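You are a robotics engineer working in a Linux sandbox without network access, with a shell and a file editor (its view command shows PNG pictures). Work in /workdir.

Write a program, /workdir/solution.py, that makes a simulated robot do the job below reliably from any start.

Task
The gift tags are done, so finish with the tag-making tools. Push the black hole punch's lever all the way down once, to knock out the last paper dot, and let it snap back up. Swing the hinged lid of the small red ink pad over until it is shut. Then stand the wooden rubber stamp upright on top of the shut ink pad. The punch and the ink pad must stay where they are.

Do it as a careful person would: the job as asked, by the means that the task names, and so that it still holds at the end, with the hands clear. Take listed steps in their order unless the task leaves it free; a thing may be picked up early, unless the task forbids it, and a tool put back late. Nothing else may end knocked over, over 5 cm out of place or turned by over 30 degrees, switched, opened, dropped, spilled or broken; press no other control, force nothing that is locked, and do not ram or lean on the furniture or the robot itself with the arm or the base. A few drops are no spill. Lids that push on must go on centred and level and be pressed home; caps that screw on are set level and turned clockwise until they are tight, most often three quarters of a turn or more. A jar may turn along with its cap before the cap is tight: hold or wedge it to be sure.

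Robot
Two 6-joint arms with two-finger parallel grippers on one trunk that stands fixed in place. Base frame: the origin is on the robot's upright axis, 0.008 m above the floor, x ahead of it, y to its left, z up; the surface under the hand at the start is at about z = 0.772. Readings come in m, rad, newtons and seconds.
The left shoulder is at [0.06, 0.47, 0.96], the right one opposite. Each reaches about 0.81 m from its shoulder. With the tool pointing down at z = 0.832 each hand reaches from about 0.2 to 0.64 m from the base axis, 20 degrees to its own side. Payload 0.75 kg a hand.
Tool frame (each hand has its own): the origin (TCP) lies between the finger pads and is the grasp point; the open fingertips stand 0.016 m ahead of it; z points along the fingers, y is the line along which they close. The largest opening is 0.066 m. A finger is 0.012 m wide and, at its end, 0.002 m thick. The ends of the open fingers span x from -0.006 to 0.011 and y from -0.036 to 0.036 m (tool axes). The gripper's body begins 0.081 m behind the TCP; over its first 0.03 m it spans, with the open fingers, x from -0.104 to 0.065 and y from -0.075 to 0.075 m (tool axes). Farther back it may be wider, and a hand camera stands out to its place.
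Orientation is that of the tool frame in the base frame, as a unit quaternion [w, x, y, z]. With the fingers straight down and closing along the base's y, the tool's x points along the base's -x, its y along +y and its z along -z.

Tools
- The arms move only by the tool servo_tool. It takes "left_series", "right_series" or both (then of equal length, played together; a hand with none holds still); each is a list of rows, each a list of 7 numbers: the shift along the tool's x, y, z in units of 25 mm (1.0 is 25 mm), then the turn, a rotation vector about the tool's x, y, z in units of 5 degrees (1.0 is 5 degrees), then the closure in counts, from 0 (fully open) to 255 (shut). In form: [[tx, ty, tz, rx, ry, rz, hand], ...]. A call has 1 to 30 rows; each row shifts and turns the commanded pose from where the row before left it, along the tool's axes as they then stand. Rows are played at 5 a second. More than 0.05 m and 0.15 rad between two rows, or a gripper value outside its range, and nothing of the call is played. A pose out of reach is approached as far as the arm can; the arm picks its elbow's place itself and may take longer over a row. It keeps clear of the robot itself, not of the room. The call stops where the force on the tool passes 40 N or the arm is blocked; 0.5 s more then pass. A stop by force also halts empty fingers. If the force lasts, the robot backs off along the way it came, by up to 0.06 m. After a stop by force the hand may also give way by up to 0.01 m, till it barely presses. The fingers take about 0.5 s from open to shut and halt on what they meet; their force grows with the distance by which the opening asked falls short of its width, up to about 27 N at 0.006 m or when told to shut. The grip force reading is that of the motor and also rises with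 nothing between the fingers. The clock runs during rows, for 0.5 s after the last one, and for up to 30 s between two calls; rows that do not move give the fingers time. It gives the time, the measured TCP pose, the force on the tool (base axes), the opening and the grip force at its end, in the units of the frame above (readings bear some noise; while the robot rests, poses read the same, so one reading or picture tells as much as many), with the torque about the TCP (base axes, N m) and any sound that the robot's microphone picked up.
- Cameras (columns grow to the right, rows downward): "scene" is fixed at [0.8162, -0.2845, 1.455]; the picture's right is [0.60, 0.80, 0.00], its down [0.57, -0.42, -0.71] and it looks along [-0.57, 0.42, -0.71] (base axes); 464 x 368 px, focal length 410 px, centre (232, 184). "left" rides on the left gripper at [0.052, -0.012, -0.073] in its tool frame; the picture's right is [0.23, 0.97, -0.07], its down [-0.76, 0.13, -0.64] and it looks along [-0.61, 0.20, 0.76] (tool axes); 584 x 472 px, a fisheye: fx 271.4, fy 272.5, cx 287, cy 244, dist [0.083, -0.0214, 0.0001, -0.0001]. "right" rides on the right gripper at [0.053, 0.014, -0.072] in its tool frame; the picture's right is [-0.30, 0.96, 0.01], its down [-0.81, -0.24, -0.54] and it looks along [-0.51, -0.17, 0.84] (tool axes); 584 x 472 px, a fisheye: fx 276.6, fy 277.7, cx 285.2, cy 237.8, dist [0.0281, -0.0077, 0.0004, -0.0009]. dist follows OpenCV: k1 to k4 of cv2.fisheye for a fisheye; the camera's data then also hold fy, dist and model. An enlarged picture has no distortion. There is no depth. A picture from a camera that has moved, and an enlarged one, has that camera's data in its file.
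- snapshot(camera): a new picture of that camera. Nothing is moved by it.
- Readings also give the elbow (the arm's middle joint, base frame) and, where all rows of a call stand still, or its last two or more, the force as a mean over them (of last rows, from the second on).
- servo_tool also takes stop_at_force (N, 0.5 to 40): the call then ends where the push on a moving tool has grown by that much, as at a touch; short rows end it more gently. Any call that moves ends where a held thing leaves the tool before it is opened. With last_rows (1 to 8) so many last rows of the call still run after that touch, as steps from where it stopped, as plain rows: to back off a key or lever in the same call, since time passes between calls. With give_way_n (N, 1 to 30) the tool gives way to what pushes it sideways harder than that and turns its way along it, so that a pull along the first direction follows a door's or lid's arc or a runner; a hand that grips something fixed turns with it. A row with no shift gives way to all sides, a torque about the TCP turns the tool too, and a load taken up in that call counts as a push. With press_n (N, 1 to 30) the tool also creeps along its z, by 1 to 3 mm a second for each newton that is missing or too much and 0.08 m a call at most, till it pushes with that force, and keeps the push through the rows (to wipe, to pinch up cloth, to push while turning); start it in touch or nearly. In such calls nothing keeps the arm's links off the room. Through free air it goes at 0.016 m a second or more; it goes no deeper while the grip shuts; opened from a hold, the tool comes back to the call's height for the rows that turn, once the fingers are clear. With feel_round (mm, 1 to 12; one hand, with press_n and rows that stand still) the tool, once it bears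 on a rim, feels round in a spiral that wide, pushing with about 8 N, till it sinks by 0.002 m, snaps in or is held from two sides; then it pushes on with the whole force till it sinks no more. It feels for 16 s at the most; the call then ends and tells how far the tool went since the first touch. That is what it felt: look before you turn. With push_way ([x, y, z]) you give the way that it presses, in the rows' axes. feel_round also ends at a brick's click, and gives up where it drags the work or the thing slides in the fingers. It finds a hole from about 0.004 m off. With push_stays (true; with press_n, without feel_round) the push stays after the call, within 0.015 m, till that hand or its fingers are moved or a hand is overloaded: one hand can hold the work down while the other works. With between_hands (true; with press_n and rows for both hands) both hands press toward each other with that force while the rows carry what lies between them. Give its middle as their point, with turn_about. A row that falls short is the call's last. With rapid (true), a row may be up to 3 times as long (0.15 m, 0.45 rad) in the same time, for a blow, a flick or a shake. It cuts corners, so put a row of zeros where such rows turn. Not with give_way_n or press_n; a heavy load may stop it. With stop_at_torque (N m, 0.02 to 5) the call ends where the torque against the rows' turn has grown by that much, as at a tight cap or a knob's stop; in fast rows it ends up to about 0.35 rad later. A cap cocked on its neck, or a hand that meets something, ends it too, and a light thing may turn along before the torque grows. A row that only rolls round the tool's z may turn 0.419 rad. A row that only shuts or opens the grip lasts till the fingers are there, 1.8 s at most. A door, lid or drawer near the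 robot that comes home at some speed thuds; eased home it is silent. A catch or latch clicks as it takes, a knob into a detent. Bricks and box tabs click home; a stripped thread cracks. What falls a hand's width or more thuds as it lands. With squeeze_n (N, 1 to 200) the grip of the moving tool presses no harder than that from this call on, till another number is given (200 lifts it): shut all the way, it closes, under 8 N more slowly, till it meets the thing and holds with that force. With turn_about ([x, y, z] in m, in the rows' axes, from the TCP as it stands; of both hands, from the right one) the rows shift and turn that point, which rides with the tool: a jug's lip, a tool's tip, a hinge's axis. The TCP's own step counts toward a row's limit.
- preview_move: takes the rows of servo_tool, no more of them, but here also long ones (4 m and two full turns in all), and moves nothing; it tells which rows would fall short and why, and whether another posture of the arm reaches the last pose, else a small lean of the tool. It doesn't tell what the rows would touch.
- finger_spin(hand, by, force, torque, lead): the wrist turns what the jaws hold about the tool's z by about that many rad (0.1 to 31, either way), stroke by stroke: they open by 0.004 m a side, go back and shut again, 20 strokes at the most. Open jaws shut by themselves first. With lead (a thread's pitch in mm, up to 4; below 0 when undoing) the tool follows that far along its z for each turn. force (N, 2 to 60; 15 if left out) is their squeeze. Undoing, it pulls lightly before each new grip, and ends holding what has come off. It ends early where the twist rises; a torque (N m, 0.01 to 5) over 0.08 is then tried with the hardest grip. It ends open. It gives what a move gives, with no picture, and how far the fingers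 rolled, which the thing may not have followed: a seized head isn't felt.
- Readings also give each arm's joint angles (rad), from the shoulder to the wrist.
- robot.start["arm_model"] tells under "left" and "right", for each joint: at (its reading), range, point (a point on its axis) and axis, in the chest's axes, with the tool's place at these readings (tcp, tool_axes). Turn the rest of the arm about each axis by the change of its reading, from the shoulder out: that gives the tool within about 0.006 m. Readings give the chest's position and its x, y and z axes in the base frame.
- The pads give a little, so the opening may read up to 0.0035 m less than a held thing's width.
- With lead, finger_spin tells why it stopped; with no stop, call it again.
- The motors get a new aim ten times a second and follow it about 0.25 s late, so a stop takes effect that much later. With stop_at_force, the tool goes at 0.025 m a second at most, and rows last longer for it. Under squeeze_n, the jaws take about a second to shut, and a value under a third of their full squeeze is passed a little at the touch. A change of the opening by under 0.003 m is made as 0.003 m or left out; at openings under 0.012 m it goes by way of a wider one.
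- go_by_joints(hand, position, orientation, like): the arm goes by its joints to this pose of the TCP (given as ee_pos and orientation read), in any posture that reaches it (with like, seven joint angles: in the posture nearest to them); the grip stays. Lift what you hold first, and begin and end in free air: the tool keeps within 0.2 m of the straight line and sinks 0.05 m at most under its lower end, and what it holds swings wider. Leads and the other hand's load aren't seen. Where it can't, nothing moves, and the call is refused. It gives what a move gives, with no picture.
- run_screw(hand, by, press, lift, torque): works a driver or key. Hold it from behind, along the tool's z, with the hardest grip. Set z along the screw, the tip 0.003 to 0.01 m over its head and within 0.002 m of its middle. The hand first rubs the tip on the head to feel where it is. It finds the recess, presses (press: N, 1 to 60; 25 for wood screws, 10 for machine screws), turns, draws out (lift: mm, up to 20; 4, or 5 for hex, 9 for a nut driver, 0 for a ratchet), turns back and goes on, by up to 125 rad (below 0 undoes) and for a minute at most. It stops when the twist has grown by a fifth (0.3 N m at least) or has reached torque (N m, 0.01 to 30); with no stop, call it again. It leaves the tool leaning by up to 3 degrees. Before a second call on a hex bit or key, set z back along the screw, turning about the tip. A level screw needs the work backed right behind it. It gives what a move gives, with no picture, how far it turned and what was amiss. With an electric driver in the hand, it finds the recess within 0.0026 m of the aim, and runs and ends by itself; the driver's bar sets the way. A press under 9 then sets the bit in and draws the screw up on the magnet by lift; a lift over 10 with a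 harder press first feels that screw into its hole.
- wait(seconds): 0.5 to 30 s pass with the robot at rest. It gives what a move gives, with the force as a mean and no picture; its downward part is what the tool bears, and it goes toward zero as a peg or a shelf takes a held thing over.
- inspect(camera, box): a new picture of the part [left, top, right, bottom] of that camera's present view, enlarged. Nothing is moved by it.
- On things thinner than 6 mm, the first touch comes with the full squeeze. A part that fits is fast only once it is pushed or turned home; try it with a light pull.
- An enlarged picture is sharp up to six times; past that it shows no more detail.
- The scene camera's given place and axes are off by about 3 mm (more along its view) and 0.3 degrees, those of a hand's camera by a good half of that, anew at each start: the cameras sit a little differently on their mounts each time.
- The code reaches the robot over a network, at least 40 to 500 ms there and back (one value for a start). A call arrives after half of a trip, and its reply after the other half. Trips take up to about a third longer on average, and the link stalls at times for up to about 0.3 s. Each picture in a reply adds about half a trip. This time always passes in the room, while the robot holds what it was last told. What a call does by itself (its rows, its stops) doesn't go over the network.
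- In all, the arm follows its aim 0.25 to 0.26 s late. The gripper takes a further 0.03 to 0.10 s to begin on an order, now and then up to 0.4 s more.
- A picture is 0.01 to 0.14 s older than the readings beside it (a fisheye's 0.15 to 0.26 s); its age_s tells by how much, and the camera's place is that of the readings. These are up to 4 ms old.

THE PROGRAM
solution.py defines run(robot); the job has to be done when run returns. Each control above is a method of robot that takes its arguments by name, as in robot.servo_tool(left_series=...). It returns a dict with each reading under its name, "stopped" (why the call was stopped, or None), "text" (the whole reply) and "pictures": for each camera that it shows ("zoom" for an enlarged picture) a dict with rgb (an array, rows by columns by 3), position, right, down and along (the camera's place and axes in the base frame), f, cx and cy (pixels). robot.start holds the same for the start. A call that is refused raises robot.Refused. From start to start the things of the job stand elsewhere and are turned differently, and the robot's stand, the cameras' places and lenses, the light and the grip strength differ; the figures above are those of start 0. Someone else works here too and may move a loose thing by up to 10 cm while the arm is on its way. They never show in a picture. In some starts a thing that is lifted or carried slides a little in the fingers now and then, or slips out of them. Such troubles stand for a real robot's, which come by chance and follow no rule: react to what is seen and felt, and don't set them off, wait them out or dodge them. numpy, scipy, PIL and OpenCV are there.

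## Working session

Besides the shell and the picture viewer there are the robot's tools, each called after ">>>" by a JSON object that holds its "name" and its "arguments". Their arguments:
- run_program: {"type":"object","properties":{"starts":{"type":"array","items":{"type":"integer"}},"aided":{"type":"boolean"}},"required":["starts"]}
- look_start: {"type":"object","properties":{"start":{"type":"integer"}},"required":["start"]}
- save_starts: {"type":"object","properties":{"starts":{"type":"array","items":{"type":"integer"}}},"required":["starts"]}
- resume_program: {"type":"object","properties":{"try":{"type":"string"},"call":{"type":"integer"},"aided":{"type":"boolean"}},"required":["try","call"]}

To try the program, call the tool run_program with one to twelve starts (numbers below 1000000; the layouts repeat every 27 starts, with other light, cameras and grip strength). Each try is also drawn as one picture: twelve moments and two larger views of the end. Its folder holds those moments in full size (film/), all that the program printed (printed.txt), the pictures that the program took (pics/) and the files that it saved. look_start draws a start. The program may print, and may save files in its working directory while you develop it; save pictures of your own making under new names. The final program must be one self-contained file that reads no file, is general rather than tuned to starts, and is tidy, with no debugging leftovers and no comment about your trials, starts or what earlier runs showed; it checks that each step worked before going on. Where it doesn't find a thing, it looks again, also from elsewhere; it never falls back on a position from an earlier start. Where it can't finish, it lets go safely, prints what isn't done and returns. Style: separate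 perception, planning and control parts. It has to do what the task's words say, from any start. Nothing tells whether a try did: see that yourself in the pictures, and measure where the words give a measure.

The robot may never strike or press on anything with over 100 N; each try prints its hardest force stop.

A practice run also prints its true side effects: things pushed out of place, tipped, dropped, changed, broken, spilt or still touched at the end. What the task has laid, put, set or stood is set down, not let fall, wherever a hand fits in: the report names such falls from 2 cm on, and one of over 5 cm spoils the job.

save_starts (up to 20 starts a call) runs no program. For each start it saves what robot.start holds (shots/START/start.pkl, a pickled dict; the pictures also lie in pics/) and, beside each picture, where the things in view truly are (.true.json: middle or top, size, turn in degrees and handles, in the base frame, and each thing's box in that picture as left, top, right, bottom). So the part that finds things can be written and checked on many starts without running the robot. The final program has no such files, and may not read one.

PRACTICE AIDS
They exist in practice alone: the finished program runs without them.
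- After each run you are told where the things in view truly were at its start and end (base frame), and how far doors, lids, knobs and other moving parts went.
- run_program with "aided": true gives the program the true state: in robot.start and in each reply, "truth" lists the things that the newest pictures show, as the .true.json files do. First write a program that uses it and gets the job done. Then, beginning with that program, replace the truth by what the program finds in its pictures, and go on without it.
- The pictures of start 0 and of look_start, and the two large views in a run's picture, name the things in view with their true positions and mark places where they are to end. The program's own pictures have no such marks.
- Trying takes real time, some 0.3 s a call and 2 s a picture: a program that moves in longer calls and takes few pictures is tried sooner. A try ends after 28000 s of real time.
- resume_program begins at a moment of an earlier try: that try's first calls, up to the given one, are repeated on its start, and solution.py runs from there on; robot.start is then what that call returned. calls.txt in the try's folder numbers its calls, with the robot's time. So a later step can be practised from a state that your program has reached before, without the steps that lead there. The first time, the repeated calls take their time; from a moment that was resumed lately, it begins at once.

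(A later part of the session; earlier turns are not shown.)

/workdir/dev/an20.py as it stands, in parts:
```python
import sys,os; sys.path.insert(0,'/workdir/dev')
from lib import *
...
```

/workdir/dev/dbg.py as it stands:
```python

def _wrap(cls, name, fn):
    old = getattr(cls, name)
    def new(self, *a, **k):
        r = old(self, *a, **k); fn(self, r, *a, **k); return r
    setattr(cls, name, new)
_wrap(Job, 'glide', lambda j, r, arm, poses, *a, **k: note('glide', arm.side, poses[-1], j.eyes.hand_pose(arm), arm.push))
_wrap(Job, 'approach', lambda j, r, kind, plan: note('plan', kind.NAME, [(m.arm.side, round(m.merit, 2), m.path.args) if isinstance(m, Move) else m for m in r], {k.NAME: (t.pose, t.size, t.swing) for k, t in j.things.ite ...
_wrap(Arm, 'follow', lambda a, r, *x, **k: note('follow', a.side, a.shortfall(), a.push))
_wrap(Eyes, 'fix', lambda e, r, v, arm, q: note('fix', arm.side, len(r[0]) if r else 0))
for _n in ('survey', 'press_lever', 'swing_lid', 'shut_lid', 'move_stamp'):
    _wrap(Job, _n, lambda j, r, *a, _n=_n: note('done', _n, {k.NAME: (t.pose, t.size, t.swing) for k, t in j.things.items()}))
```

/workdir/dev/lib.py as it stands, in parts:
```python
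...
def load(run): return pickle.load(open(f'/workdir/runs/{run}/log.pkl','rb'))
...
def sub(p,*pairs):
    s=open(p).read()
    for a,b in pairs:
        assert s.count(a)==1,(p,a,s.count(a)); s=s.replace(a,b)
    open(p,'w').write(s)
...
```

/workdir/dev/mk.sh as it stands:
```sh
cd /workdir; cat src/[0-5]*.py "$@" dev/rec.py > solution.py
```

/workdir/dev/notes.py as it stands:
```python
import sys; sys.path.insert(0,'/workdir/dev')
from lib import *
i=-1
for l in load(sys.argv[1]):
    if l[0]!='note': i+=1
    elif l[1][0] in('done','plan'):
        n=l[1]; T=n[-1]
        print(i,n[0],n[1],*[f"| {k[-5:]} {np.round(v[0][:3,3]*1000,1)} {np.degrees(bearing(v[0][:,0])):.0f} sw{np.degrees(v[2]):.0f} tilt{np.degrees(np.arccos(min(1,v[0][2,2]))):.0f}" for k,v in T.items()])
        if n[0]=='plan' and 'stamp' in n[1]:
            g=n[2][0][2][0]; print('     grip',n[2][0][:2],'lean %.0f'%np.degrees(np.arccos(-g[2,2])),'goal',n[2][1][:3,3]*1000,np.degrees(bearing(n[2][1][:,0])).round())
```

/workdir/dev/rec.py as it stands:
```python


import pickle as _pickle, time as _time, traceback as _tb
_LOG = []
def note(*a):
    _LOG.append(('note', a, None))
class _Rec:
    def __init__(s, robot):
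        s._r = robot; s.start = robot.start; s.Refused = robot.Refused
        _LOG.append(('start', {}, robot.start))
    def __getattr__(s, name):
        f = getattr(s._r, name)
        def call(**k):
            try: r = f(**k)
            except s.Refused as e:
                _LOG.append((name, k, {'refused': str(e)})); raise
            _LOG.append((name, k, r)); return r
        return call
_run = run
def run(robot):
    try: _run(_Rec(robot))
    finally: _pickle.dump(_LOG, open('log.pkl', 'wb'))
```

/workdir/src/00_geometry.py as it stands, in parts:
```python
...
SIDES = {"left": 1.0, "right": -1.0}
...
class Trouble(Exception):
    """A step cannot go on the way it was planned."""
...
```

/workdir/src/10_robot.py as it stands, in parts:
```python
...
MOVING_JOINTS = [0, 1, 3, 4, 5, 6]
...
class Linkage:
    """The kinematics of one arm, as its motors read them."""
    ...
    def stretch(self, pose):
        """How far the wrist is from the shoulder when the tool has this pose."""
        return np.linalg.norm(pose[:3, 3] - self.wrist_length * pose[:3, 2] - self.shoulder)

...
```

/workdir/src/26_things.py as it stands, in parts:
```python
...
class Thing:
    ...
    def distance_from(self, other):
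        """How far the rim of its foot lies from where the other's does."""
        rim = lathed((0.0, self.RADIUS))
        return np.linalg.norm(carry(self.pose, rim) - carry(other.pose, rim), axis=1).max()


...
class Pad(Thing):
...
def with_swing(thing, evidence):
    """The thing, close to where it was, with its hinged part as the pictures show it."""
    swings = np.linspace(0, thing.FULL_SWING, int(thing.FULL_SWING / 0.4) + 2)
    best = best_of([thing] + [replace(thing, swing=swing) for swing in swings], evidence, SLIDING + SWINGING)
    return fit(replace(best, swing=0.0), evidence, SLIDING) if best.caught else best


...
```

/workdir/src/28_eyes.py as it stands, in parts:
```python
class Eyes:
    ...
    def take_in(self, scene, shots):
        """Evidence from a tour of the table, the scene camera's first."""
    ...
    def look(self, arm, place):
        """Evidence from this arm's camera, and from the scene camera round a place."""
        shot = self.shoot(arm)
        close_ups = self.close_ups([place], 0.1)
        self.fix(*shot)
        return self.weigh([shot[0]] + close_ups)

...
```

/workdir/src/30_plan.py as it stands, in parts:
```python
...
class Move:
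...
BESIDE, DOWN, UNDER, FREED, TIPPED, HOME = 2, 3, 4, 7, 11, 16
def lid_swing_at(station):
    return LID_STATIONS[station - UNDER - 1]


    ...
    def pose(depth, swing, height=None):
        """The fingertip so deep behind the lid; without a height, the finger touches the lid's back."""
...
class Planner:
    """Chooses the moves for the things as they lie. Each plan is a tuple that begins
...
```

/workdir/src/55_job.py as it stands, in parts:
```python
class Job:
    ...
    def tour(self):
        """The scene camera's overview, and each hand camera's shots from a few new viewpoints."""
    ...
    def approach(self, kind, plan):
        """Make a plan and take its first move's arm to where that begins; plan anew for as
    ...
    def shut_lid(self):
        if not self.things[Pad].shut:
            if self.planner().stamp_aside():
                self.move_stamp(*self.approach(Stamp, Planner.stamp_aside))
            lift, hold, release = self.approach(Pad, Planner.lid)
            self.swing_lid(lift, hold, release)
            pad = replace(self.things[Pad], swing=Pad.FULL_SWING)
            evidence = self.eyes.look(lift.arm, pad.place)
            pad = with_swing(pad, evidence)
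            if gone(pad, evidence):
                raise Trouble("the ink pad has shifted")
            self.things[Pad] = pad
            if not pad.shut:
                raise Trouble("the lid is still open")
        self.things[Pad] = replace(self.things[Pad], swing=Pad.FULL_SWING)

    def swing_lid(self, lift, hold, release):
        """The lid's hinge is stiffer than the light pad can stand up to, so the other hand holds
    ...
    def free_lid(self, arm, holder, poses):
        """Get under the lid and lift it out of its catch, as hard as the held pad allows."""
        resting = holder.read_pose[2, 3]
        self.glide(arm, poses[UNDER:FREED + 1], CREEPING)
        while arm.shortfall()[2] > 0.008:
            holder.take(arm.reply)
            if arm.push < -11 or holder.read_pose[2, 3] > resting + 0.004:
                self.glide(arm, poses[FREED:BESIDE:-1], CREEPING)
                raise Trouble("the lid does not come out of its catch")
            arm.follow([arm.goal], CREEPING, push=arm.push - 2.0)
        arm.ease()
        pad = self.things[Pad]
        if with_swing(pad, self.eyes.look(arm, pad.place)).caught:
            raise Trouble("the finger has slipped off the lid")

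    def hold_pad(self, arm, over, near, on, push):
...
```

```bash
cd /workdir && python - <<'E'
import sys; sys.path.insert(0,'/workdir/dev')
from lib import *
sub('src/55_job.py',("""            lift, hold, release = self.approach(Pad, Planner.lid)
            self.swing_lid(lift, hold, release)
            pad = replace(self.things[Pad], swing=Pad.FULL_SWING)
            evidence = self.eyes.look(lift.arm, pad.place)
            pad = with_swing(pad, evidence)
""","""            self.swing_lid(*self.approach(Pad, Planner.lid))
            self.things[Pad] = replace(self.things[Pad], swing=Pad.FULL_SWING)
            evidence = self.eyes.take_in(*self.tour())
            pad = with_swing(self.things[Pad], evidence)
"""),
("""        pad = self.things[Pad]
        if with_swing(pad, self.eyes.look(arm, pad.place)).caught:
            raise Trouble("the finger has slipped off the lid")
""","""        pad = replace(self.things[Pad], swing=max(self.things[Pad].swing, lid_swing_at(FREED)))
        seen = with_swing(pad, self.eyes.look(arm, pad.place))
        if seen.caught or seen.distance_from(pad) > 0.008:
            raise Trouble("the lid has not followed the finger")
"""))
E
bash dev/mk.sh dev/dbg.py
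```

```text
(no output)
```

>>> {"name": "run_program", "arguments": {"starts": [20,8,3,22,23,26]}}

```text
start 20: the program ran to its end; ended at 281 s after 134 calls; force stops 0; side effects: none; picture: runs/022_start20/film.png
truly, at the start (base frame, m): hole punch lever middle [0.485, 0.195, 0.842], turned to -0.0 degrees (shut 0.0, open 16.0); ink pad lid middle [0.408, 0.0, 0.798], turned to -0.0 degrees (shut 0.0, open 180.0); rubber stamp middle [0.449, -0.21, 0.826], turned -36.0 degrees; red ink pad middle [0.457, 0.026, 0.795], turned 118.0 degrees; hole punch middle [0.493, 0.189, 0.805], turned -122.0 degrees; fox card middle [0.534, -0.159, 0.788], turned -104.0 degrees; paper hat cutout middle [0.599, -0.056, 0.788], turned 44.0 degrees; frosted paper sprig middle [0.629, -0.128, 0.787], turned 38.0 degrees; paper deer cutout middle [0.65, -0.149, 0.788], turned 16.0 degrees; plywood sledge shape middle [0.647, -0.037, 0.79], turned 63.0 degrees; paper baubles cutout middle [0.658, -0.074, 0.789], turned -138.0 degrees; paper poinsettia middle [0.65, -0.035, 0.787], turned 56.0 degrees; greeting card middle [0.653, 0.197, 0.787], turned -139.0 degrees; foam tape roll middle [0.643, 0.031, 0.792], turned -97.0 degrees; paper poinsettia middle [0.669, -0.022, 0.788], turned -22.0 degrees; paper poinsettia middle [0.681, -0.044, 0.788], turned -8.0 degrees
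truly, at the end (base frame, m): hole punch lever middle [0.485, 0.194, 0.842], turned to -0.0 degrees (shut 0.0, open 16.0); ink pad lid middle [0.46, 0.026, 0.802], turned to 180.0 degrees (shut 0.0, open 180.0); rubber stamp middle [0.458, 0.025, 0.844], turned -62.0 degrees; red ink pad middle [0.461, 0.026, 0.795], turned 120.0 degrees; hole punch middle [0.493, 0.189, 0.805], turned -122.0 degrees; fox card middle [0.534, -0.159, 0.788], turned -104.0 degrees; clear wrapper middle [0.572, -0.452, 0.793], its own corners [[0.539, -0.444, 0.787], [0.543, -0.469, 0.787], [0.605, -0.453, 0.787], [0.602, -0.438, 0.788]], 72% lying open
truly, parts that move: hole punch lever turns from 0 (shut) to 16 (open) degrees: -0 at the start, -0 to 16 on the way, -0 at the end; ink pad lid turns from 0 (shut) to 180 (open) degrees: -0 at the start, -0 to 180 on the way, 180 at the end
Done: the punch was pressed once, and the stamp stands on the shut ink pad.

start 8: the program ran to its end; ended at 279 s after 139 calls; force stops 0; side effects: none; picture: runs/022_start8/film.png
truly, at the start (base frame, m): hole punch lever middle [0.477, 0.149, 0.828], turned to -0.0 degrees (shut 0.0, open 16.0); ink pad lid middle [0.412, -0.032, 0.783], turned to -0.0 degrees (shut 0.0, open 180.0); rubber stamp middle [0.474, -0.156, 0.812], turned -162.0 degrees; red ink pad middle [0.451, 0.008, 0.781], turned 136.0 degrees; hole punch middle [0.486, 0.146, 0.791], turned -108.0 degrees; fox card middle [0.573, -0.203, 0.773], turned -22.0 degrees; paper hat cutout middle [0.601, -0.102, 0.773], turned 157.0 degrees; frosted paper sprig middle [0.626, -0.167, 0.773], turned 42.0 degrees; paper deer cutout middle [0.648, -0.187, 0.774], turned 20.0 degrees; plywood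 sledge shape middle [0.638, -0.076, 0.775], turned 66.0 degrees; paper baubles cutout middle [0.652, -0.112, 0.774], turned -134.0 degrees; paper poinsettia middle [0.642, -0.073, 0.773], turned 59.0 degrees; foam tape roll middle [0.63, -0.008, 0.777], turned -93.0 degrees; greeting card middle [0.626, 0.166, 0.773], turned -38.0 degrees; paper snowball cutout middle [0.671, -0.101, 0.773], turned 8.0 degrees; paper poinsettia middle [0.659, -0.059, 0.773], turned -18.0 degrees
truly, at the end (base frame, m): hole punch lever middle [0.477, 0.149, 0.828], turned to -0.0 degrees (shut 0.0, open 16.0); ink pad lid middle [0.453, 0.01, 0.788], turned to 180.0 degrees (shut 0.0, open 180.0); rubber stamp middle [0.455, 0.011, 0.829], turned 138.0 degrees; red ink pad middle [0.454, 0.011, 0.781], turned 140.0 degrees; hole punch middle [0.486, 0.146, 0.791], turned -108.0 degrees; fox card middle [0.573, -0.203, 0.773], turned -22.0 degrees
truly, parts that move: hole punch lever turns from 0 (shut) to 16 (open) degrees: -0 at the start, -0 to 16 on the way, -0 at the end; ink pad lid turns from 0 (shut) to 180 (open) degrees: -0 at the start, -0 to 180 on the way, 180 at the end
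Done: the punch was pressed once, and the stamp stands on the shut ink pad.

start 3: the program ran to its end; ended at 297 s after 130 calls; force stops 0; side effects: none; picture: runs/022_start3/film.png
truly, at the start (base frame, m): hole punch lever middle [0.507, 0.183, 0.846], turned to -0.0 degrees (shut 0.0, open 16.0); ink pad lid middle [0.458, 0.105, 0.799], turned to -0.0 degrees (shut 0.0, open 180.0); rubber stamp middle [0.458, -0.244, 0.827], turned -143.0 degrees; red ink pad middle [0.434, 0.054, 0.796], turned -25.0 degrees; fox card middle [0.559, -0.132, 0.789], turned -179.0 degrees; hole punch middle [0.517, 0.18, 0.807], turned -105.0 degrees; paper hat cutout middle [0.621, -0.055, 0.789], turned 144.0 degrees; frosted paper sprig middle [0.649, -0.128, 0.788], turned 40.0 degrees; plywood sledge shape middle [0.665, -0.038, 0.791], turned 64.0 degrees; paper deer cutout middle [0.67, -0.149, 0.789], turned 17.0 degrees; paper poinsettia middle [0.668, -0.035, 0.788], turned 57.0 degrees; paper baubles cutout middle [0.677, -0.074, 0.79], turned -137.0 degrees; foam tape roll middle [0.66, 0.03, 0.793], turned -96.0 degrees; paper poinsettia middle [0.687, -0.021, 0.789], turned -20.0 degrees; paper poinsettia middle [0.699, -0.044, 0.789], turned -7.0 degrees; small paper poinsettia middle [0.707, -0.065, 0.789], turned 82.0 degrees
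truly, at the end (base frame, m): hole punch lever middle [0.507, 0.183, 0.846], turned to -0.0 degrees (shut 0.0, open 16.0); ink pad lid middle [0.435, 0.053, 0.803], turned to 180.0 degrees (shut 0.0, open 180.0); rubber stamp middle [0.441, 0.054, 0.845], turned 158.0 degrees; red ink pad middle [0.435, 0.052, 0.796], turned -20.0 degrees; hole punch middle [0.517, 0.18, 0.807], turned -105.0 degrees; fox card middle [0.559, -0.132, 0.789], turned -179.0 degrees; clear wrapper middle [0.598, -0.454, 0.794], its own corners [[0.564, -0.446, 0.788], [0.569, -0.471, 0.788], [0.63, -0.454, 0.788], [0.628, -0.439, 0.789]], 72% lying open
truly, parts that move: hole punch lever turns from 0 (shut) to 16 (open) degrees: -0 at the start, -0 to 16 on the way, -0 at the end; ink pad lid turns from 0 (shut) to 180 (open) degrees: -0 at the start, -0 to 180 on the way, 180 at the end
Done: the punch was pressed once, and the stamp stands on the shut ink pad.

start 22: the program ran to its end; ended at 271 s after 129 calls; force stops 0; side effects: none; picture: runs/022_start22/film.png
truly, at the start (base frame, m): hole punch lever middle [0.437, 0.126, 0.839], turned to -0.0 degrees (shut 0.0, open 16.0); ink pad lid middle [0.435, -0.119, 0.792], turned to -0.0 degrees (shut 0.0, open 180.0); rubber stamp middle [0.446, -0.221, 0.821], turned -129.0 degrees; red ink pad middle [0.449, -0.064, 0.79], turned 165.0 degrees; hole punch middle [0.446, 0.122, 0.8], turned -115.0 degrees; fox card middle [0.554, -0.151, 0.782], turned -100.0 degrees; paper hat cutout middle [0.563, -0.09, 0.783], turned 69.0 degrees; frosted paper sprig middle [0.598, -0.171, 0.782], turned 43.0 degrees; paper deer cutout middle [0.62, -0.19, 0.783], turned 21.0 degrees; paper baubles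 cutout middle [0.623, -0.115, 0.783], turned -133.0 degrees; plywood sledge shape middle [0.609, -0.08, 0.784], turned 67.0 degrees; greeting card middle [0.591, 0.171, 0.782], turned -86.0 degrees; paper poinsettia middle [0.612, -0.077, 0.782], turned 60.0 degrees; foam tape roll middle [0.599, -0.012, 0.786], turned -92.0 degrees; paper snowball cutout middle [0.642, -0.104, 0.782], turned 9.0 degrees; paper poinsettia middle [0.629, -0.062, 0.782], turned -17.0 degrees
truly, at the end (base frame, m): hole punch lever middle [0.437, 0.126, 0.839], turned to -0.0 degrees (shut 0.0, open 16.0); ink pad lid middle [0.452, -0.063, 0.797], turned to 180.0 degrees (shut 0.0, open 180.0); rubber stamp middle [0.454, -0.061, 0.838], turned 160.0 degrees; red ink pad middle [0.453, -0.062, 0.79], turned 162.0 degrees; hole punch middle [0.447, 0.122, 0.8], turned -115.0 degrees; fox card middle [0.554, -0.151, 0.782], turned -100.0 degrees; clear wrapper middle [0.568, -0.499, 0.787], its own corners [[0.534, -0.494, 0.782], [0.541, -0.518, 0.782], [0.601, -0.497, 0.782], [0.597, -0.483, 0.782]], 72% lying open; greeting card middle [0.591, 0.171, 0.782], turned -86.0 degrees; patterned paper sheet middle [0.614, 0.333, 0.782], its own corners [[0.556, 0.405, 0.782], [0.542, 0.275, 0.782], [0.671, 0.261, 0.782], [0.685, 0.391, 0.782]], 100% lying open
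truly, parts that move: hole punch lever turns from 0 (shut) to 16 (open) degrees: -0 at the start, -0 to 15.6 on the way, -0 at the end; ink pad lid turns from 0 (shut) to 180 (open) degrees: -0 at the start, -0 to 180 on the way, 180 at the end
Done: the punch was pressed once, and the stamp stands on the shut ink pad.

start 23: the program ran to its end; ended at 519 s after 248 calls; force stops 1, the hardest at 40 N; side effects: none; picture: runs/022_start23/film.png
truly, at the start (base frame, m): hole punch lever middle [0.489, 0.214, 0.841], turned to -0.0 degrees (shut 0.0, open 16.0); ink pad lid middle [0.403, 0.01, 0.796], turned to -0.0 degrees (shut 0.0, open 180.0); rubber stamp middle [0.576, -0.151, 0.824], turned 165.0 degrees; red ink pad middle [0.45, 0.042, 0.793], turned 124.0 degrees; hole punch middle [0.497, 0.219, 0.803], turned -59.0 degrees; fox card middle [0.606, -0.09, 0.786], turned -91.0 degrees
truly, at the end (base frame, m): hole punch lever middle [0.489, 0.214, 0.841], turned to -0.0 degrees (shut 0.0, open 16.0); ink pad lid middle [0.451, 0.042, 0.8], turned to 180.0 degrees (shut 0.0, open 180.0); rubber stamp middle [0.456, 0.047, 0.841], turned 126.0 degrees; red ink pad middle [0.452, 0.043, 0.793], turned 126.0 degrees; hole punch middle [0.497, 0.219, 0.803], turned -59.0 degrees; clear wrapper middle [0.596, -0.428, 0.79], its own corners [[0.562, -0.421, 0.785], [0.568, -0.446, 0.785], [0.629, -0.428, 0.785], [0.626, -0.413, 0.786]], 72% lying open
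truly, parts that move: hole punch lever turns from 0 (shut) to 16 (open) degrees: -0 at the start, -0 to 16 on the way, -0 at the end; ink pad lid turns from 0 (shut) to 180 (open) degrees: -0 at the start, -0 to 180 on the way, 180 at the end
Trouble: the right arm was stopped: stopped in row 3 (right hand): the force on the tool passed its limit at 40 N (the readings are from after the stop); the commanded pose is now the measured one.
Trouble: the rubber stamp is nowhere to be seen.
Trouble: the hands cannot get at the rubber stamp.
Trouble: the rubber stamp is nowhere to be seen.
Trouble: the hands cannot get at the rubber stamp.
Trouble: the hands cannot get at the rubber stamp.
Not done: standing the stamp on the ink pad.

start 26: the program ran to its end; ended at 263 s after 131 calls; force stops 0; side effects: none; picture: runs/022_start26/film.png
truly, at the start (base frame, m): hole punch lever middle [0.484, 0.134, 0.842], turned to -0.0 degrees (shut 0.0, open 16.0); ink pad lid middle [0.533, 0.026, 0.797], turned to -0.0 degrees (shut 0.0, open 180.0); rubber stamp middle [0.469, -0.225, 0.825], turned 145.0 degrees; red ink pad middle [0.532, -0.03, 0.794], turned -1.0 degrees; hole punch middle [0.494, 0.132, 0.805], turned -102.0 degrees; fox card middle [0.573, -0.177, 0.787], turned -34.0 degrees; paper hat cutout middle [0.593, -0.12, 0.787], turned 103.0 degrees; frosted paper sprig middle [0.62, -0.195, 0.787], turned 39.0 degrees
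truly, at the end (base frame, m): hole punch lever middle [0.484, 0.134, 0.842], turned to -0.0 degrees (shut 0.0, open 16.0); ink pad lid middle [0.536, -0.029, 0.802], turned to 180.0 degrees (shut 0.0, open 180.0); rubber stamp middle [0.546, -0.021, 0.843], turned 176.0 degrees; red ink pad middle [0.535, -0.031, 0.794], turned -4.0 degrees; hole punch middle [0.494, 0.132, 0.805], turned -102.0 degrees; fox card middle [0.573, -0.177, 0.787], turned -34.0 degrees
truly, parts that move: hole punch lever turns from 0 (shut) to 16 (open) degrees: -0 at the start, -0 to 16 on the way, -0 at the end; ink pad lid turns from 0 (shut) to 180 (open) degrees: -0 at the start, -0 to 180 on the way, 180 at the end
Done: the punch was pressed once, and the stamp stands on the shut ink pad.
```

```bash
cd /workdir && python dev/tl.py 022_start22 29 40; python dev/notes.py 022_start23 | tail -8; python dev/tl.py 022_start23 112 140; python dev/notes.py 022_start26 | tail -5; python dev/tl.py 022_start26 112 140
```

```text
   fix 413   fix 149   fix 205   fix 210   fix 561   fix 173   fix 289   fix 383   fix 411   fix 149   fix 204   fix 207   fix 561   fix 174   fix 288   fix 383   fix 410   fix 150   fix 203   fix 203   fix 559   fix 173   fix 289   fix 383
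== survey
29 t62 l n14 z926.1 F[-17  13  -4] w66    short [-0.85 -0.53  0.73] push 0
30 snapshot left
31 inspect scene   fix 451
32 inspect scene
== plan hole punch [('left', np.float64(-0.0))]
33 t64 l n3 z926.3 F[-12  10  -2] w0 
34 t66 l n9 z875.0 F[ 3 -3  7] w0    short [-0.53 -0.2   0.34] push 0
35 t70 l n13 z854.6 F[ 0  2 21] w0    short [ 1.16 -0.08 -6.21] push 8
36 t71 l n4 z852.2 F[-8  8 20] w0    short [ 1.76 -0.18 -3.81] push 11
37 t72 l n4 z851.8 F[ 1 -1 25] w0    short [ 1.96 -0.28 -3.41] push 14
38 t74 l n4 z851.6 F[-3  4 23] w0  heard: thud   short [ 1.96 -0.28 -3.21] push 17
39 t75 l n4 z851.3 F[-2  2 25] w0    short [ 2.06 -0.38 -2.91] push 20
40 t77 l n8 z926.6 F[-1  1 -9] w0    short [-0.06 -1.27  0.68] push 0
52 plan ink pad | punch [497.2 215.8 787.4] -59 sw0 tilt0 | k pad [448.2  36.  787.4] 123 sw0 tilt0 | stamp [ 574.8 -156.5  787.4] -15 sw0 tilt0
88 done swing_lid | punch [497.2 215.8 787.4] -59 sw0 tilt0 | k pad [447.2  34.  787.4] 123 sw121 tilt0 | stamp [ 574.8 -156.5  787.4] -15 sw0 tilt0
114 done shut_lid | punch [497.2 215.8 787.4] -59 sw0 tilt0 | k pad [450.5  37.8 787.4] 125 sw180 tilt0 | stamp [ 574.8 -156.5  787.4] -15 sw0 tilt0
118 plan rubber stamp | punch [497.2 215.8 787.4] -59 sw0 tilt0 | k pad [450.5  37.8 787.4] 125 sw180 tilt0 | stamp [ 574.5 -156.5  787.4] -15 sw0 tilt0
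     grip ('right', np.float64(-0.39)) lean 20 goal [450.5   37.75 806.41] -55.0
180 done survey | punch [495.5 214.8 787.4] -60 sw0 tilt0 | k pad [450.3  37.3 787.4] 126 sw174 tilt0 | stamp [436.1  65.9 823.4] -53 sw0 tilt108
224 done survey | punch [494.  213.8 787.4] -59 sw0 tilt0 | k pad [451.   38.5 787.4] 126 sw175 tilt0 | stamp [471.6  14.8 823.4] -55 sw0 tilt108
248 done survey | punch [498.  214.3 787.4] -59 sw0 tilt0 | k pad [450.3  37.5 787.4] 126 sw173 tilt0 | stamp [434.7  65.2 823.4] -53 sw0 tilt108

112 inspect scene
113 inspect scene
114 inspect scene   fix 615   fix 333   fix 332   fix 312   fix 650   fix 281   fix 376   fix 473
== shut_lid
115 t254 r n20 z916.4 F[-22 -10  -3] w66    short [-0.45 -1.74 -2.59] push 0
116 snapshot right
117 inspect scene   fix 236
118 inspect scene
== plan rubber stamp [('right', np.float64(-0.39))]
119 t260 r n12 z857.3 F[-2 -1  5] w66    short [-1.74 -2.99 -5.78] push 0
120 t261 r n4 z852.2 F[1 1 5] w66    short [-0.34 -0.79 -0.68] push 0
121 t263 r n3 z850.4 F[-9 -4  3] w25 
122 t270 r n30 z880.7 F[-19 -27  -4] w25 
123 t271 r n5 z880.3 F[-18 -27  -1] w25    short [-0.73  0.81  1.98] push 0
124 snapshot right
125 inspect scene   fix 200
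126 t274 r n5 z872.4 F[7 9 4] w25    short [0.06 0.65 4.44] push 0
127 t276 r n4 z875.6 F[21 30 -1] w25 stopped in row 3 (right hand): the force on the tool passed its limit at 40 N (the readings are from after the stop); the commanded pose is now the measured one
128 t277 r n5 z874.9 F[ 7 10  2] w25    short [-1.99 -0.82 -3.3 ] push 0
129 t279 r n3 z874.9 F[ 8 13  2] w66 
130 t282 r n11 z952.3 F[ 0 -1 -9] w66    short [ -2.04   1.08 -13.11] push 0
131 t283 r n0 z953.1 F[13 18  6] w66 
132 t288 r n20 z1036.4 F[8 9 3] w66    short [-0.3  0.2  3.6] push 0
133 t291 l n14 z1007.1 F[-11  15  -7] w66    short [-1.2  2.7  2.9] push 0
134 snapshot left
135 t295 l n12 z967.1 F[-9  5  0] w66    short [-1.8  2.3  2.9] push 0
136 snapshot left
137 t298 l n11 z986.7 F[-25   8  -8] w66    short [-2.   2.2  3.3] push 0
138 snapshot left
139 t303 l n17 z998.1 F[16 -8  2] w66    short [-0.9  2.1  1.9] push 0
140 snapshot left
85 done swing_lid | punch [493.  132.2 784.8] -101 sw0 tilt0 | k pad [528.8 -31.9 784.8] -1 sw121 tilt0 | stamp [ 465.8 -226.7  784.8] -35 sw0 tilt0
110 done shut_lid | punch [493.  132.2 784.8] -101 sw0 tilt0 | k pad [531.8 -31.9 784.8] -4 sw180 tilt0 | stamp [ 465.8 -226.7  784.8] -35 sw0 tilt0
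114 plan rubber stamp | punch [493.  132.2 784.8] -101 sw0 tilt0 | k pad [531.8 -31.9 784.8] -4 sw180 tilt0 | stamp [ 465.8 -226.7  784.8] -35 sw0 tilt0
     grip ('right', np.float64(-0.35)) lean 20 goal [531.75 -31.88 803.82] -4.0
129 done move_stamp | punch [493.  132.2 784.8] -101 sw0 tilt0 | k pad [531.8 -31.9 784.8] -4 sw180 tilt0 | stamp [542.5 -22.9 803.8] -3 sw0 tilt0
   short [ 0.9   0.28 -0.1 ] push 0
112 snapshot right
113 inspect scene   fix 332
114 inspect scene
== plan rubber stamp [('right', np.float64(-0.35))]
115 t231 r n12 z851.8 F[-9 -6  2] w66    short [-0.21  0.78 -1.62] push 0
116 t232 r n4 z850.9 F[-10  -6   2] w66    short [-0.51  0.88 -0.72] push 0
117 t234 r n3 z851.3 F[-4 -3  3] w26 
118 t240 r n30 z883.1 F[-21 -20  -2] w26 
119 t243 r n9 z881.6 F[-24 -23  -4] w26    short [0.35 0.41 2.16] push 0
120 snapshot right
121 inspect scene   fix 148
122 t247 r n12 z876.7 F[-20 -19  -2] w26    short [ 0.05 -0.15  1.6 ] push 0
123 t249 r n10 z871.0 F[-17 -16  -2] w26    short [0.95 0.36 1.02] push 0
124 t251 r n5 z894.5 F[-2 -1  1] w26    short [ -1.27  -1.74 -24.99] push 0
125 t254 r n11 z921.5 F[-1 -2  0] w26    short [ -1.5   -1.29 -27.03] push 0
126 t255 r n3 z921.6 F[ 0 -1  0] w66 
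127 t258 r n10 z907.5 F[24 20  0] w66    short [ 2.05 -0.39 25.87] push 0
128 snapshot right
129 inspect scene   fix 279
== move_stamp
130 t263 r n20 z1040.6 F[8 9 5] w66    short [ 2.3 -0.6 -0.6] push 0
131 inspect scene
```

```bash
cd /workdir && cat src/10_robot.py; python - <<'E'
import sys; sys.path.insert(0,'/workdir/dev')
from lib import *
L=[l for l in load('022_start26') if l[0]!='note']
for i in (119,122,123,124,125,126,127):
    r=L[i][2]; print(i,r['right_ee_pos'],r['right_joint angles'],np.array(L[i][1]['right_series']).sum(0))
print(L[124][2]['text'][:500])
L=[l for l in load('022_start23') if l[0]!='note']
for i in (121,123,126,127):
    r=L[i][2]; print(i,r['right_ee_pos'],r['right_joint angles'],np.array(L[i][1]['right_series']).sum(0))
E
```

```text
# ======================================================================================
# The robot's build
# ======================================================================================

MOVING_JOINTS = [0, 1, 3, 4, 5, 6]
FULL_OPENING = 0.066
FINGER_TAPER = 0.097
OPEN, SHUT = 0, 255
SHUT_TIP = block((-0.0013, 0.0088), (-0.002, 0.002), [0.016])
TABLE_GUESS = 0.78
PLATFORM = block((-0.25, 0.18), (-0.62, 0.62), (0.70, 0.835))


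def fingertip(sign, opening):
    """The middle of one finger's end, in tool axes."""
    return np.array([0.0037, sign * opening / 2, 0.016])


def finger_solid(sign, opening):
    corners = np.vstack([block((-0.0013, 0.0088), (0.0, 0.0015), [0.016]),
                         block((-0.014, 0.018), (0.0035, 0.020), [-0.020]),
                         block((-0.027, 0.028), (0.007, 0.029), [-0.052]),
                         block((-0.022, 0.022), (0.008, 0.030), [-0.081])])
    return (corners + [0, opening / 2, 0]) * [1, sign, 1]


def hand_solids(opening):
    """Convex parts of a hand in tool axes: fingers, rail, motor, housing, camera, wrist."""
    return [finger_solid(1, opening), finger_solid(-1, opening),
            block((-0.022, 0.030), (-0.076, 0.076), (-0.108, -0.081)),
            block((-0.060, 0.022), (-0.028, 0.028), (-0.142, -0.106)),
            block((-0.106, -0.056), (-0.024, 0.024), (-0.142, -0.093)),
            block((0.020, 0.072), (-0.030, 0.030), (-0.095, -0.064)),
            block((-0.030, 0.030), (-0.030, 0.030), (-0.225, -0.142))]


def edge_points(corners, spacing):
    """Points along the edges of a convex solid."""
    hull = ConvexHull(corners)
    pairs = {tuple(sorted(pair)) for face in hull.simplices
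             for pair in itertools.combinations(face, 2)}
    lines = [np.linspace(corners[a], corners[b],
                         int(np.linalg.norm(corners[a] - corners[b]) / spacing) + 2)[1:-1]
             for a, b in pairs]
    return np.vstack([corners[hull.vertices]] + lines)


class Linkage:
    """The kinematics of one arm, as its motors read them."""

    REACH = 0.592

    def __init__(self, start, side):
        model = start["arm_model"][side]
        chest = frame(np.array(start["chest axes"]).T, start["chest position"])
        self.zero = np.array(model["at"])[MOVING_JOINTS]
        self.limits = np.array(model["range"])[MOVING_JOINTS]
        self.points = carry(chest, np.array(model["point"])[MOVING_JOINTS])
        axes = np.array(model["axis"])[MOVING_JOINTS] @ chest[:3, :3].T
        self.axes = axes / np.linalg.norm(axes, axis=1, keepdims=True)
        tool = chest @ frame(np.array(model["tool_axes"]).T, model["tcp"])
        self.tool = frame(turn(turn_vector(tool[:3, :3])), tool[:3, 3])
        self.sign = SIDES[side]
        self.shoulder = self.points[1]
        self.wrist_length = np.linalg.norm(self.tool[:3, 3] - self.points[4])

    def chain(self, joints):
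        """The tool's pose, and a point and the direction of each joint's axis."""
        moved, points, axes = np.eye(4), np.empty((6, 3)), np.empty((6, 3))
        for i, angle in enumerate(joints - self.zero):
            points[i], axes[i] = carry(moved, self.points[i]), moved[:3, :3] @ self.axes[i]
            rotation = turn(self.axes[i] * angle)
            moved = moved @ frame(rotation, self.points[i] - rotation @ self.points[i])
        return moved @ self.tool, points, axes

    def pose(self, joints):
        return self.chain(joints)[0]

    def pose_and_jacobian(self, joints):
        pose, points, axes = self.chain(joints)
        return pose, np.vstack([np.cross(axes, pose[:3, 3] - points).T, axes.T])

    def gravity(self, joints):
        """Roughly the torque of the arm's own weight at each joint, in N m."""
        pose, points, axes = self.chain(joints)
        middles = np.vstack([(points[:5] + points[1:]) / 2, carry(pose, [-0.01, 0, -0.09])])
        weights = -9.81 * np.array([0.0, 0.8, 0.32, 0.41, 0.12, 0.7])
        levers = [weights[i:] @ (middles[i:] - points[i]) for i in range(6)]
        return np.sum(np.cross(levers, UP) * axes, axis=1)

    def stretch(self, pose):
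        """How far the wrist is from the shoulder when the tool has this pose."""
        return np.linalg.norm(pose[:3, 3] - self.wrist_length * pose[:3, 2] - self.shoulder)

    def rough_posture(self, pose):
        """An elbow-up posture from which the exact one for a pose can be sought."""
        heading = bearing(pose[:3, 3] - self.wrist_length * pose[:3, 2] - self.shoulder)
        joints = np.array([-self.sign * heading, 0.5, 1.4, 0.0, 1.1, 0.0])
        rolled = self.pose(joints)[:3, :3].T @ pose[:3, :3]
        joints[5] = -self.sign * np.arctan2(rolled[1, 0] - rolled[0, 1], rolled[0, 0] + rolled[1, 1])
        return joints

    def solve(self, pose, near=None):
        """The joint angles for a pose, or None where the arm cannot take it with ease."""
        if self.stretch(pose) > self.REACH:
            return None
        joints = self.rough_posture(pose) if near is None else np.array(near)
        for _ in range(25):
            now, jacobian = self.pose_and_jacobian(joints)
            error = twist_between(now, pose)
            if np.abs(error).max() < 2e-5:
                inside = np.all(joints > self.limits[:, 0] + 0.07) and np.all(joints < self.limits[:, 1] - 0.07)
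                return joints if inside and joints[4] > 0.12 else None
            step = jacobian.T @ np.linalg.solve(jacobian @ jacobian.T + 1e-5 * np.eye(6), error)
            joints = joints + step * min(1.0, 0.5 / np.abs(step).max())
        return None

    def solids(self, joints, opening, pose):
        """Convex parts that cover the whole arm, with its hand at this pose."""
        points = self.chain(joints)[1]
        girth = block(*[(-0.04, 0.04)] * 3)
        links = [np.vstack([points[a] + girth, points[b] + girth]) for a, b in ((1, 2), (2, 4))]
        return links + [carry(pose, solid) for solid in hand_solids(opening)]


119 [0.5391, -0.0309, 0.8816] [0.754, 1.007, 0.0, 0.562, -0.04, 1.244, 0.047] [  -0.76    0.53    0.25   -0.25   -0.01   -0.67 2295.  ]
122 [0.535, -0.0323, 0.8767] [0.759, 1.091, 0.0, 0.403, -0.045, 1.379, 0.044] [   0.26    0.05    0.15    0.13    0.72    0.06 3060.  ]
123 [0.5369, -0.0302, 0.871] [0.759, 1.129, 0.0, 0.346, -0.045, 1.396, 0.042] [  -0.07    0.01    0.28    0.      0.      0.   2550.  ]
124 [0.5391, -0.0281, 0.8945] [0.759, 1.143, 0.0, 0.246, -0.045, 1.454, 0.045] [  -0.42   -0.03   -1.06   -0.02   -0.51    0.01 1275.  ]
125 [0.5405, -0.0269, 0.9215] [0.759, 1.117, 0.0, 0.211, -0.045, 1.473, 0.045] [  -0.48   -0.02   -1.13    0.01   -0.48   -0.   2805.  ]
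126 [0.5398, -0.0262, 0.9216] [0.763, 1.121, 0.0, 0.208, -0.052, 1.477, 0.045] [0. 0. 0. 0. 0. 0. 0.]
127 [0.5238, -0.0396, 0.9075] [0.763, 1.031, 0.0, 0.412, -0.045, 1.461, 0.051] [ 0.85 -0.01 -0.36 -0.01  1.    0.    0.  ]
t: 251.0
left_ee_pos: [0.2509, 0.3018, 1.0416]
left_orientation: [0.049, -0.001, 0.999, 0.008]
left_force: [9.2, -8.3, 2.1]
left_torque: [-0.23, -0.29, -0.06]
left_grip_width: 0.0656
left_finger_force: 0.1
left_joint angles: [0.785, -0.382, 0.0, 2.021, -0.08, 1.447, 0.794]
left_elbow: [0.0201, 0.5099, 1.2608]
right_ee_pos: [0.5391, -0.0281, 0.8945]
right_orientation: [0.147, -0.344, 0.927, 0.037]
right_force: [-1.7, -1.0, 0.7]
right_torque: [-0.1, 0.03, -0.06]
right_grip_width: 0.0264
right_fing
121 [0.5776, -0.1492, 0.8504] [0.469, 0.864, 0.0, 0.951, 0.3, 1.089, -0.942] [  0.   0.   0.   0.   0.   0. 765.]
123 [0.4544, 0.0451, 0.8803] [0.948, 0.988, 0.0, 0.606, -0.108, 1.215, 0.356] [  -0.05    0.66    0.03    0.18    0.01    0.53 1275.  ]
126 [0.4542, 0.0457, 0.8724] [0.951, 0.997, 0.0, 0.618, -0.113, 1.197, 0.37] [   0.1    -0.01    0.3    -0.02   -0.02    0.05 1275.  ]
127 [0.4539, 0.047, 0.8756] [0.949, 0.983, 0.0, 0.634, -0.105, 1.182, 0.361] [  -0.59    0.03   -1.16   -0.26   -0.54    0.01 1020.  ]
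```

View /workdir/runs/022_start26/film.png

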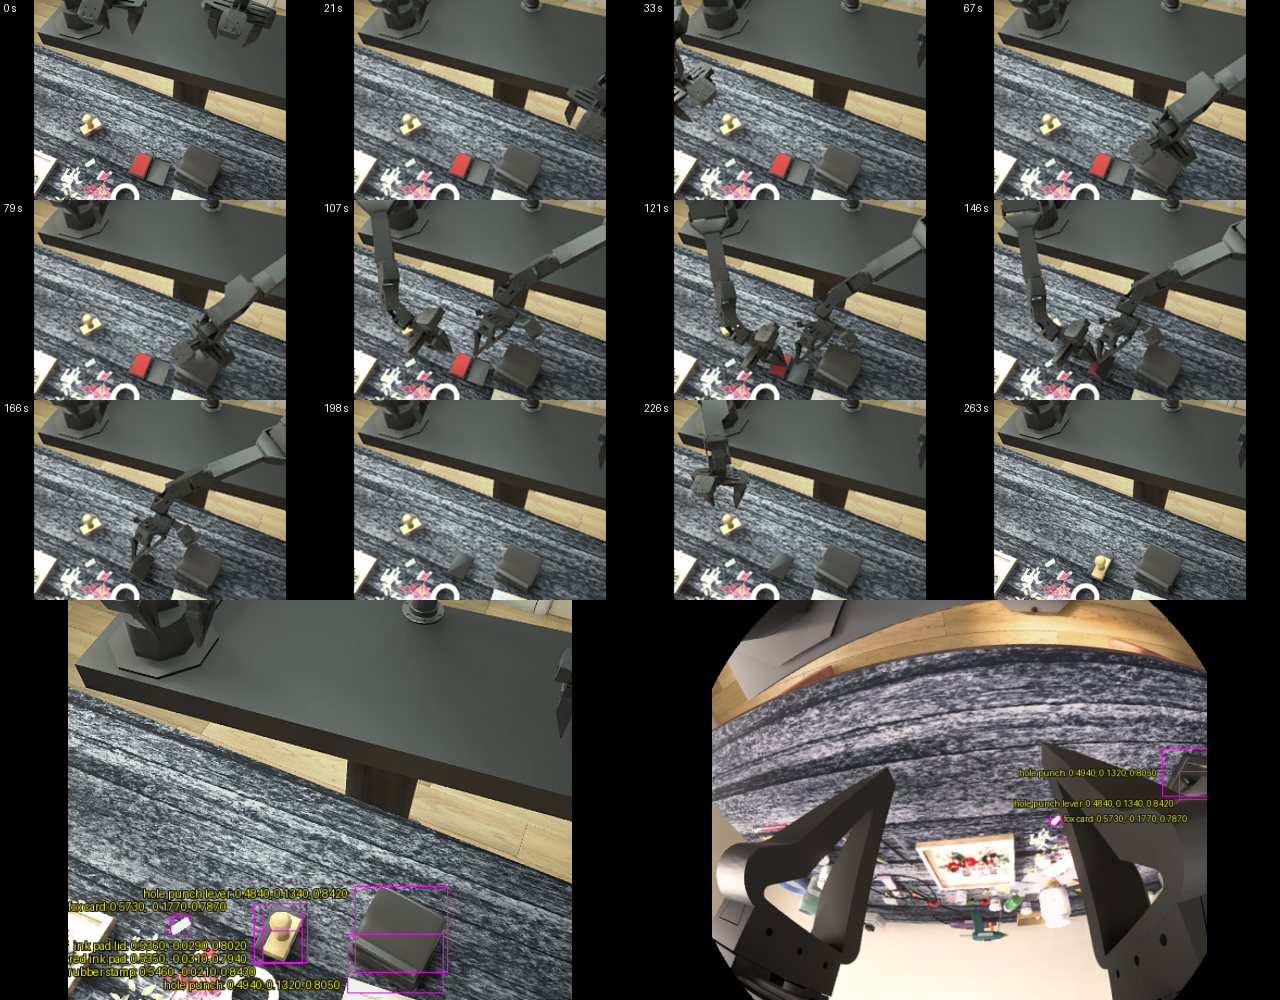

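```bash
cd /workdir && cat src/22_calib.py | sed -n 1,60p; cat > dev/an21.py <<'E'
import sys,os; sys.path.insert(0,'/workdir/dev')
from lib import *
D=[]
for run in sorted(os.listdir('runs')):
    if run[:3] not in sys.argv[1:]: continue
    L=load(run); K={s:Linkage(L[0][2],s) for s in SIDES}; ph='survey'; M={}
    for l in L[1:]:
        if l[0]=='note':
            n=l[1]
            if n[0]=='plan': ph=n[1][-5:]
            if n[0]=='done': ph='other'
            if n[0]=='glide': M.setdefault('d',[]).append(K[n[1]].stretch(K[n[1]].pose(q))-K[n[1]].stretch(n[3]))
            if n[0]=='follow' and n[3]==0: D.append((q[2],F))
        elif l[0]=='servo_tool':
            s=list(l[1])[0][:-7]; r=l[2]; q=np.array(r[s+'_joint angles'])[MOVING_JOINTS]; F=np.linalg.norm(r[s+'_force'])
            M.setdefault(ph,[]).append((q[2],F))
    d=M.pop('d')
    print(run,*[f'{k} {min(a for a,b in v):.2f}/{max(b for a,b in v):.0f}' for k,v in M.items()],'read-true %.0f..%.0f'%(min(d)*1000,max(d)*1000))
D=np.array(D)
for a in np.arange(0.3,1.6,0.1):
    m=(D[:,0]>=a)&(D[:,0]<a+0.1)
    if m.any(): print('%.1f'%a,'stretch %.3f'%K['right'].stretch(K['right'].pose(np.array([0,1,a,0,1,0]))),m.sum(),np.percentile(D[m,1],[50,90,100]).round())
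E
python dev/an21.py 012 013 016 021 022
```

```text
def level_scene_camera(scene, height, sightings):
    """The small turn of the scene camera about the table's middle that makes the table
    flat and level for all hand views. Sightings are (view, pixels, places)."""
    middle = frame(np.eye(3), [0.45, 0.0, height])

    def correction(tilt):
        return middle @ frame(turn([*tilt, 0.0]), 0.0) @ inverse(middle)

    def misfit(values):
        change = correction(values[:2])
        eye = carry(change, scene.pose[:3, 3])
        parts = [values[:2] / 0.005]
        for (view, pixels, places), twist in zip(sightings, values[2:].reshape(-1, 6)):
            rays = carry(change, places) - eye
            on_table = eye + rays * ((height - eye[2]) / rays[:, 2:])
            parts.append((view.project(on_table, nudged(view.pose, twist)) - pixels).ravel() / 0.3)
        return np.concatenate(parts)

    fit = least_squares(misfit, np.zeros(2 + 6 * len(sightings)), loss="soft_l1", x_scale=0.01, max_nfev=15)
    return correction(fit.x[:2])


class Calibration:
    """A running estimate of how the hands' true poses differ from the read ones.

    Both arms share the map's shift, turn and scale against the base. Each has its own
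    joint offsets, joint bending, a slow drift, and what is left of its camera's mount error.
    """

    MIDDLE = np.array([0.45, 0.0, 0.78])
    SHARED = [0.005] * 3 + [0.002, 0.002, 0.006] + [0.02]
    OFFSETS = [0.01, 0.01, 0.01, 0.03, 0.03, 0.05]
    BENDING = [0.001, 0.001, 0.002, 0.008, 0.008, 0.001]
    DRIFT = [0.0003] * 3 + [0.001] * 3
    MOUNT = [0.0004] * 3 + [0.003] * 3
    NOISE = [0.0003] * 3 + [0.0015] * 3

    def __init__(self, eye):
        self.eye = eye
        spread = np.array(self.SHARED + 2 * (self.OFFSETS + self.BENDING + self.DRIFT + self.MOUNT))
        self.state, self.covariance = np.zeros(len(spread)), np.diag(spread ** 2)

    @property
    def scale(self):
        """How much too large the map is."""
        return 1 + self.state[6]

    @staticmethod
    def first_column(linkage):
        return 7 if linkage.sign > 0 else 31

    def effects(self, linkage, joints):
        """The read tool pose, and how each unknown moves the true one away from it."""
        pose, jacobian = linkage.pose_and_jacobian(joints)
        effect = np.zeros((6, len(self.state)))
        effect[:, :6] = np.eye(6)
        effect[:3, 3:6] = np.cross(np.eye(3), pose[:3, 3] - self.MIDDLE).T
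        effect[:3, 6] = pose[:3, 3] - self.eye
        first = self.first_column(linkage)
        effect[:, first:first + 18] = np.hstack([jacobian, jacobian * linkage.gravity(joints), np.eye(6)])
012_start0 survey 1.19/22 other 0.84/26 punch 1.43/29 k pad 1.17/32 stamp 0.59/35 read-true -9..7
012_start1 survey 1.19/22 other 1.23/19 punch 1.39/31 k pad 0.67/26 stamp 0.83/26 read-true 2..5
012_start2 survey 1.19/21 other 0.91/22 punch 1.13/28 k pad 1.40/28 stamp 0.99/23 read-true -9..4
013_start10 survey 1.19/24 other 1.06/24 punch 1.69/25 k pad 0.87/35 stamp 0.91/33 read-true 0..4
013_start3 survey 1.20/23 other 0.86/30 punch 1.10/30 k pad 0.73/32 read-true -5..5
013_start4 survey 1.19/23 other 1.46/18 punch 1.46/29 k pad 1.45/27 stamp 0.77/35 read-true -3..-0
013_start5 survey 1.19/20 other 0.82/28 punch 1.57/27 k pad 0.83/29 stamp 0.88/29 read-true -4..4
013_start6 survey 1.19/21 other 1.66/16 punch 1.65/24 k pad 1.40/26 stamp 1.22/20 read-true -8..-0
013_start7 survey 1.19/22 other 0.87/31 punch 0.91/40 k pad 1.14/31 stamp 1.02/26 read-true -6..-0
013_start8 survey 1.19/24 other 1.18/25 punch 1.18/37 k pad 1.23/30 stamp 0.95/31 read-true -3..1
013_start9 survey 1.19/25 other 1.42/17 punch 1.42/35 k pad 0.84/29 stamp 0.88/31 read-true -2..10
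016_start13 survey 1.19/20 other 1.25/20 punch 1.24/30 k pad 0.71/33 stamp 1.01/29 read-true -2..1
016_start18 survey 1.19/23 other 1.39/19 punch 1.39/27 k pad 1.02/32 stamp 0.90/32 read-true -4..5
016_start19 survey 1.18/17 other 0.85/24 punch 1.29/34 stamp 0.97/24 k pad 1.64/26 read-true 1..17
016_start20 survey 1.19/22 other 0.87/26 punch 1.30/26 k pad 0.63/33 stamp 0.94/33 read-true -10..2
016_start21 survey 1.19/22 other 1.33/18 punch 1.32/34 k pad 1.39/27 stamp 1.09/21 read-true -6..2
016_start53 survey 1.18/17 other 1.02/17 punch 0.99/33 k pad 0.72/28 stamp 1.07/29 read-true -3..7
016_start80 survey 1.19/20 other 0.99/23 punch 0.99/28 k pad 0.73/27 stamp 0.74/31 read-true 0..6
021_start11 survey 1.19/22 other 0.89/26 punch 1.84/27 k pad 0.85/28 stamp 0.90/29 read-true -6..-1
021_start12 survey 1.19/22 other 1.10/22 punch 1.30/29 k pad 0.85/27 stamp 0.95/30 read-true -1..4
021_start14 survey 1.19/22 other 0.78/22 punch 1.49/27 k pad 0.77/35 stamp 0.88/29 read-true -3..2
021_start16 survey 1.19/23 other 0.94/28 punch 0.94/26 k pad 0.86/31 stamp 1.01/30 read-true -9..3
021_start17 survey 1.19/21 other 1.31/19 punch 1.47/25 k pad 0.84/24 stamp 0.96/28 read-true -5..0
021_start20 survey 1.18/22 other 1.30/19 punch 1.30/25 k pad 0.60/33 stamp 0.87/33 read-true -8..2
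022_start20 survey 1.18/23 other 0.86/30 punch 1.30/27 k pad 0.57/35 stamp 0.77/37 read-true -9..1
022_start22 survey 1.19/19 other 0.85/31 punch 1.26/25 k pad 0.85/32 stamp 0.95/29 read-true -8..8
022_start23 survey 1.19/23 other 0.82/25 punch 1.28/29 k pad 1.16/29 stamp 0.61/34 read-true -4..4
022_start26 survey 1.19/21 other 0.86/26 punch 0.98/29 k pad 0.74/28 stamp 0.21/33 read-true 5..9
022_start3 survey 1.18/23 other 0.85/27 punch 1.10/27 k pad 1.22/27 stamp 1.12/25 read-true -5..5
022_start8 survey 1.19/26 other 0.86/32 punch 1.18/35 k pad 1.23/28 stamp 0.93/33 read-true -2..2
0.3 stretch 0.605 1 [24. 24. 24.]
0.4 stretch 0.603 2 [30. 31. 31.]
0.5 stretch 0.599 3 [33. 34. 35.]
0.6 stretch 0.593 15 [19. 32. 32.]
0.7 stretch 0.587 69 [19. 31. 35.]
0.8 stretch 0.578 90 [22. 31. 37.]
0.9 stretch 0.569 95 [18. 30. 33.]
1.0 stretch 0.557 138 [20. 27. 30.]
1.1 stretch 0.545 173 [20. 24. 28.]
1.2 stretch 0.531 89 [19. 22. 26.]
1.3 stretch 0.516 188 [17. 21. 25.]
1.4 stretch 0.499 164 [17. 20. 23.]
1.5 stretch 0.481 77 [13. 19. 21.]
```

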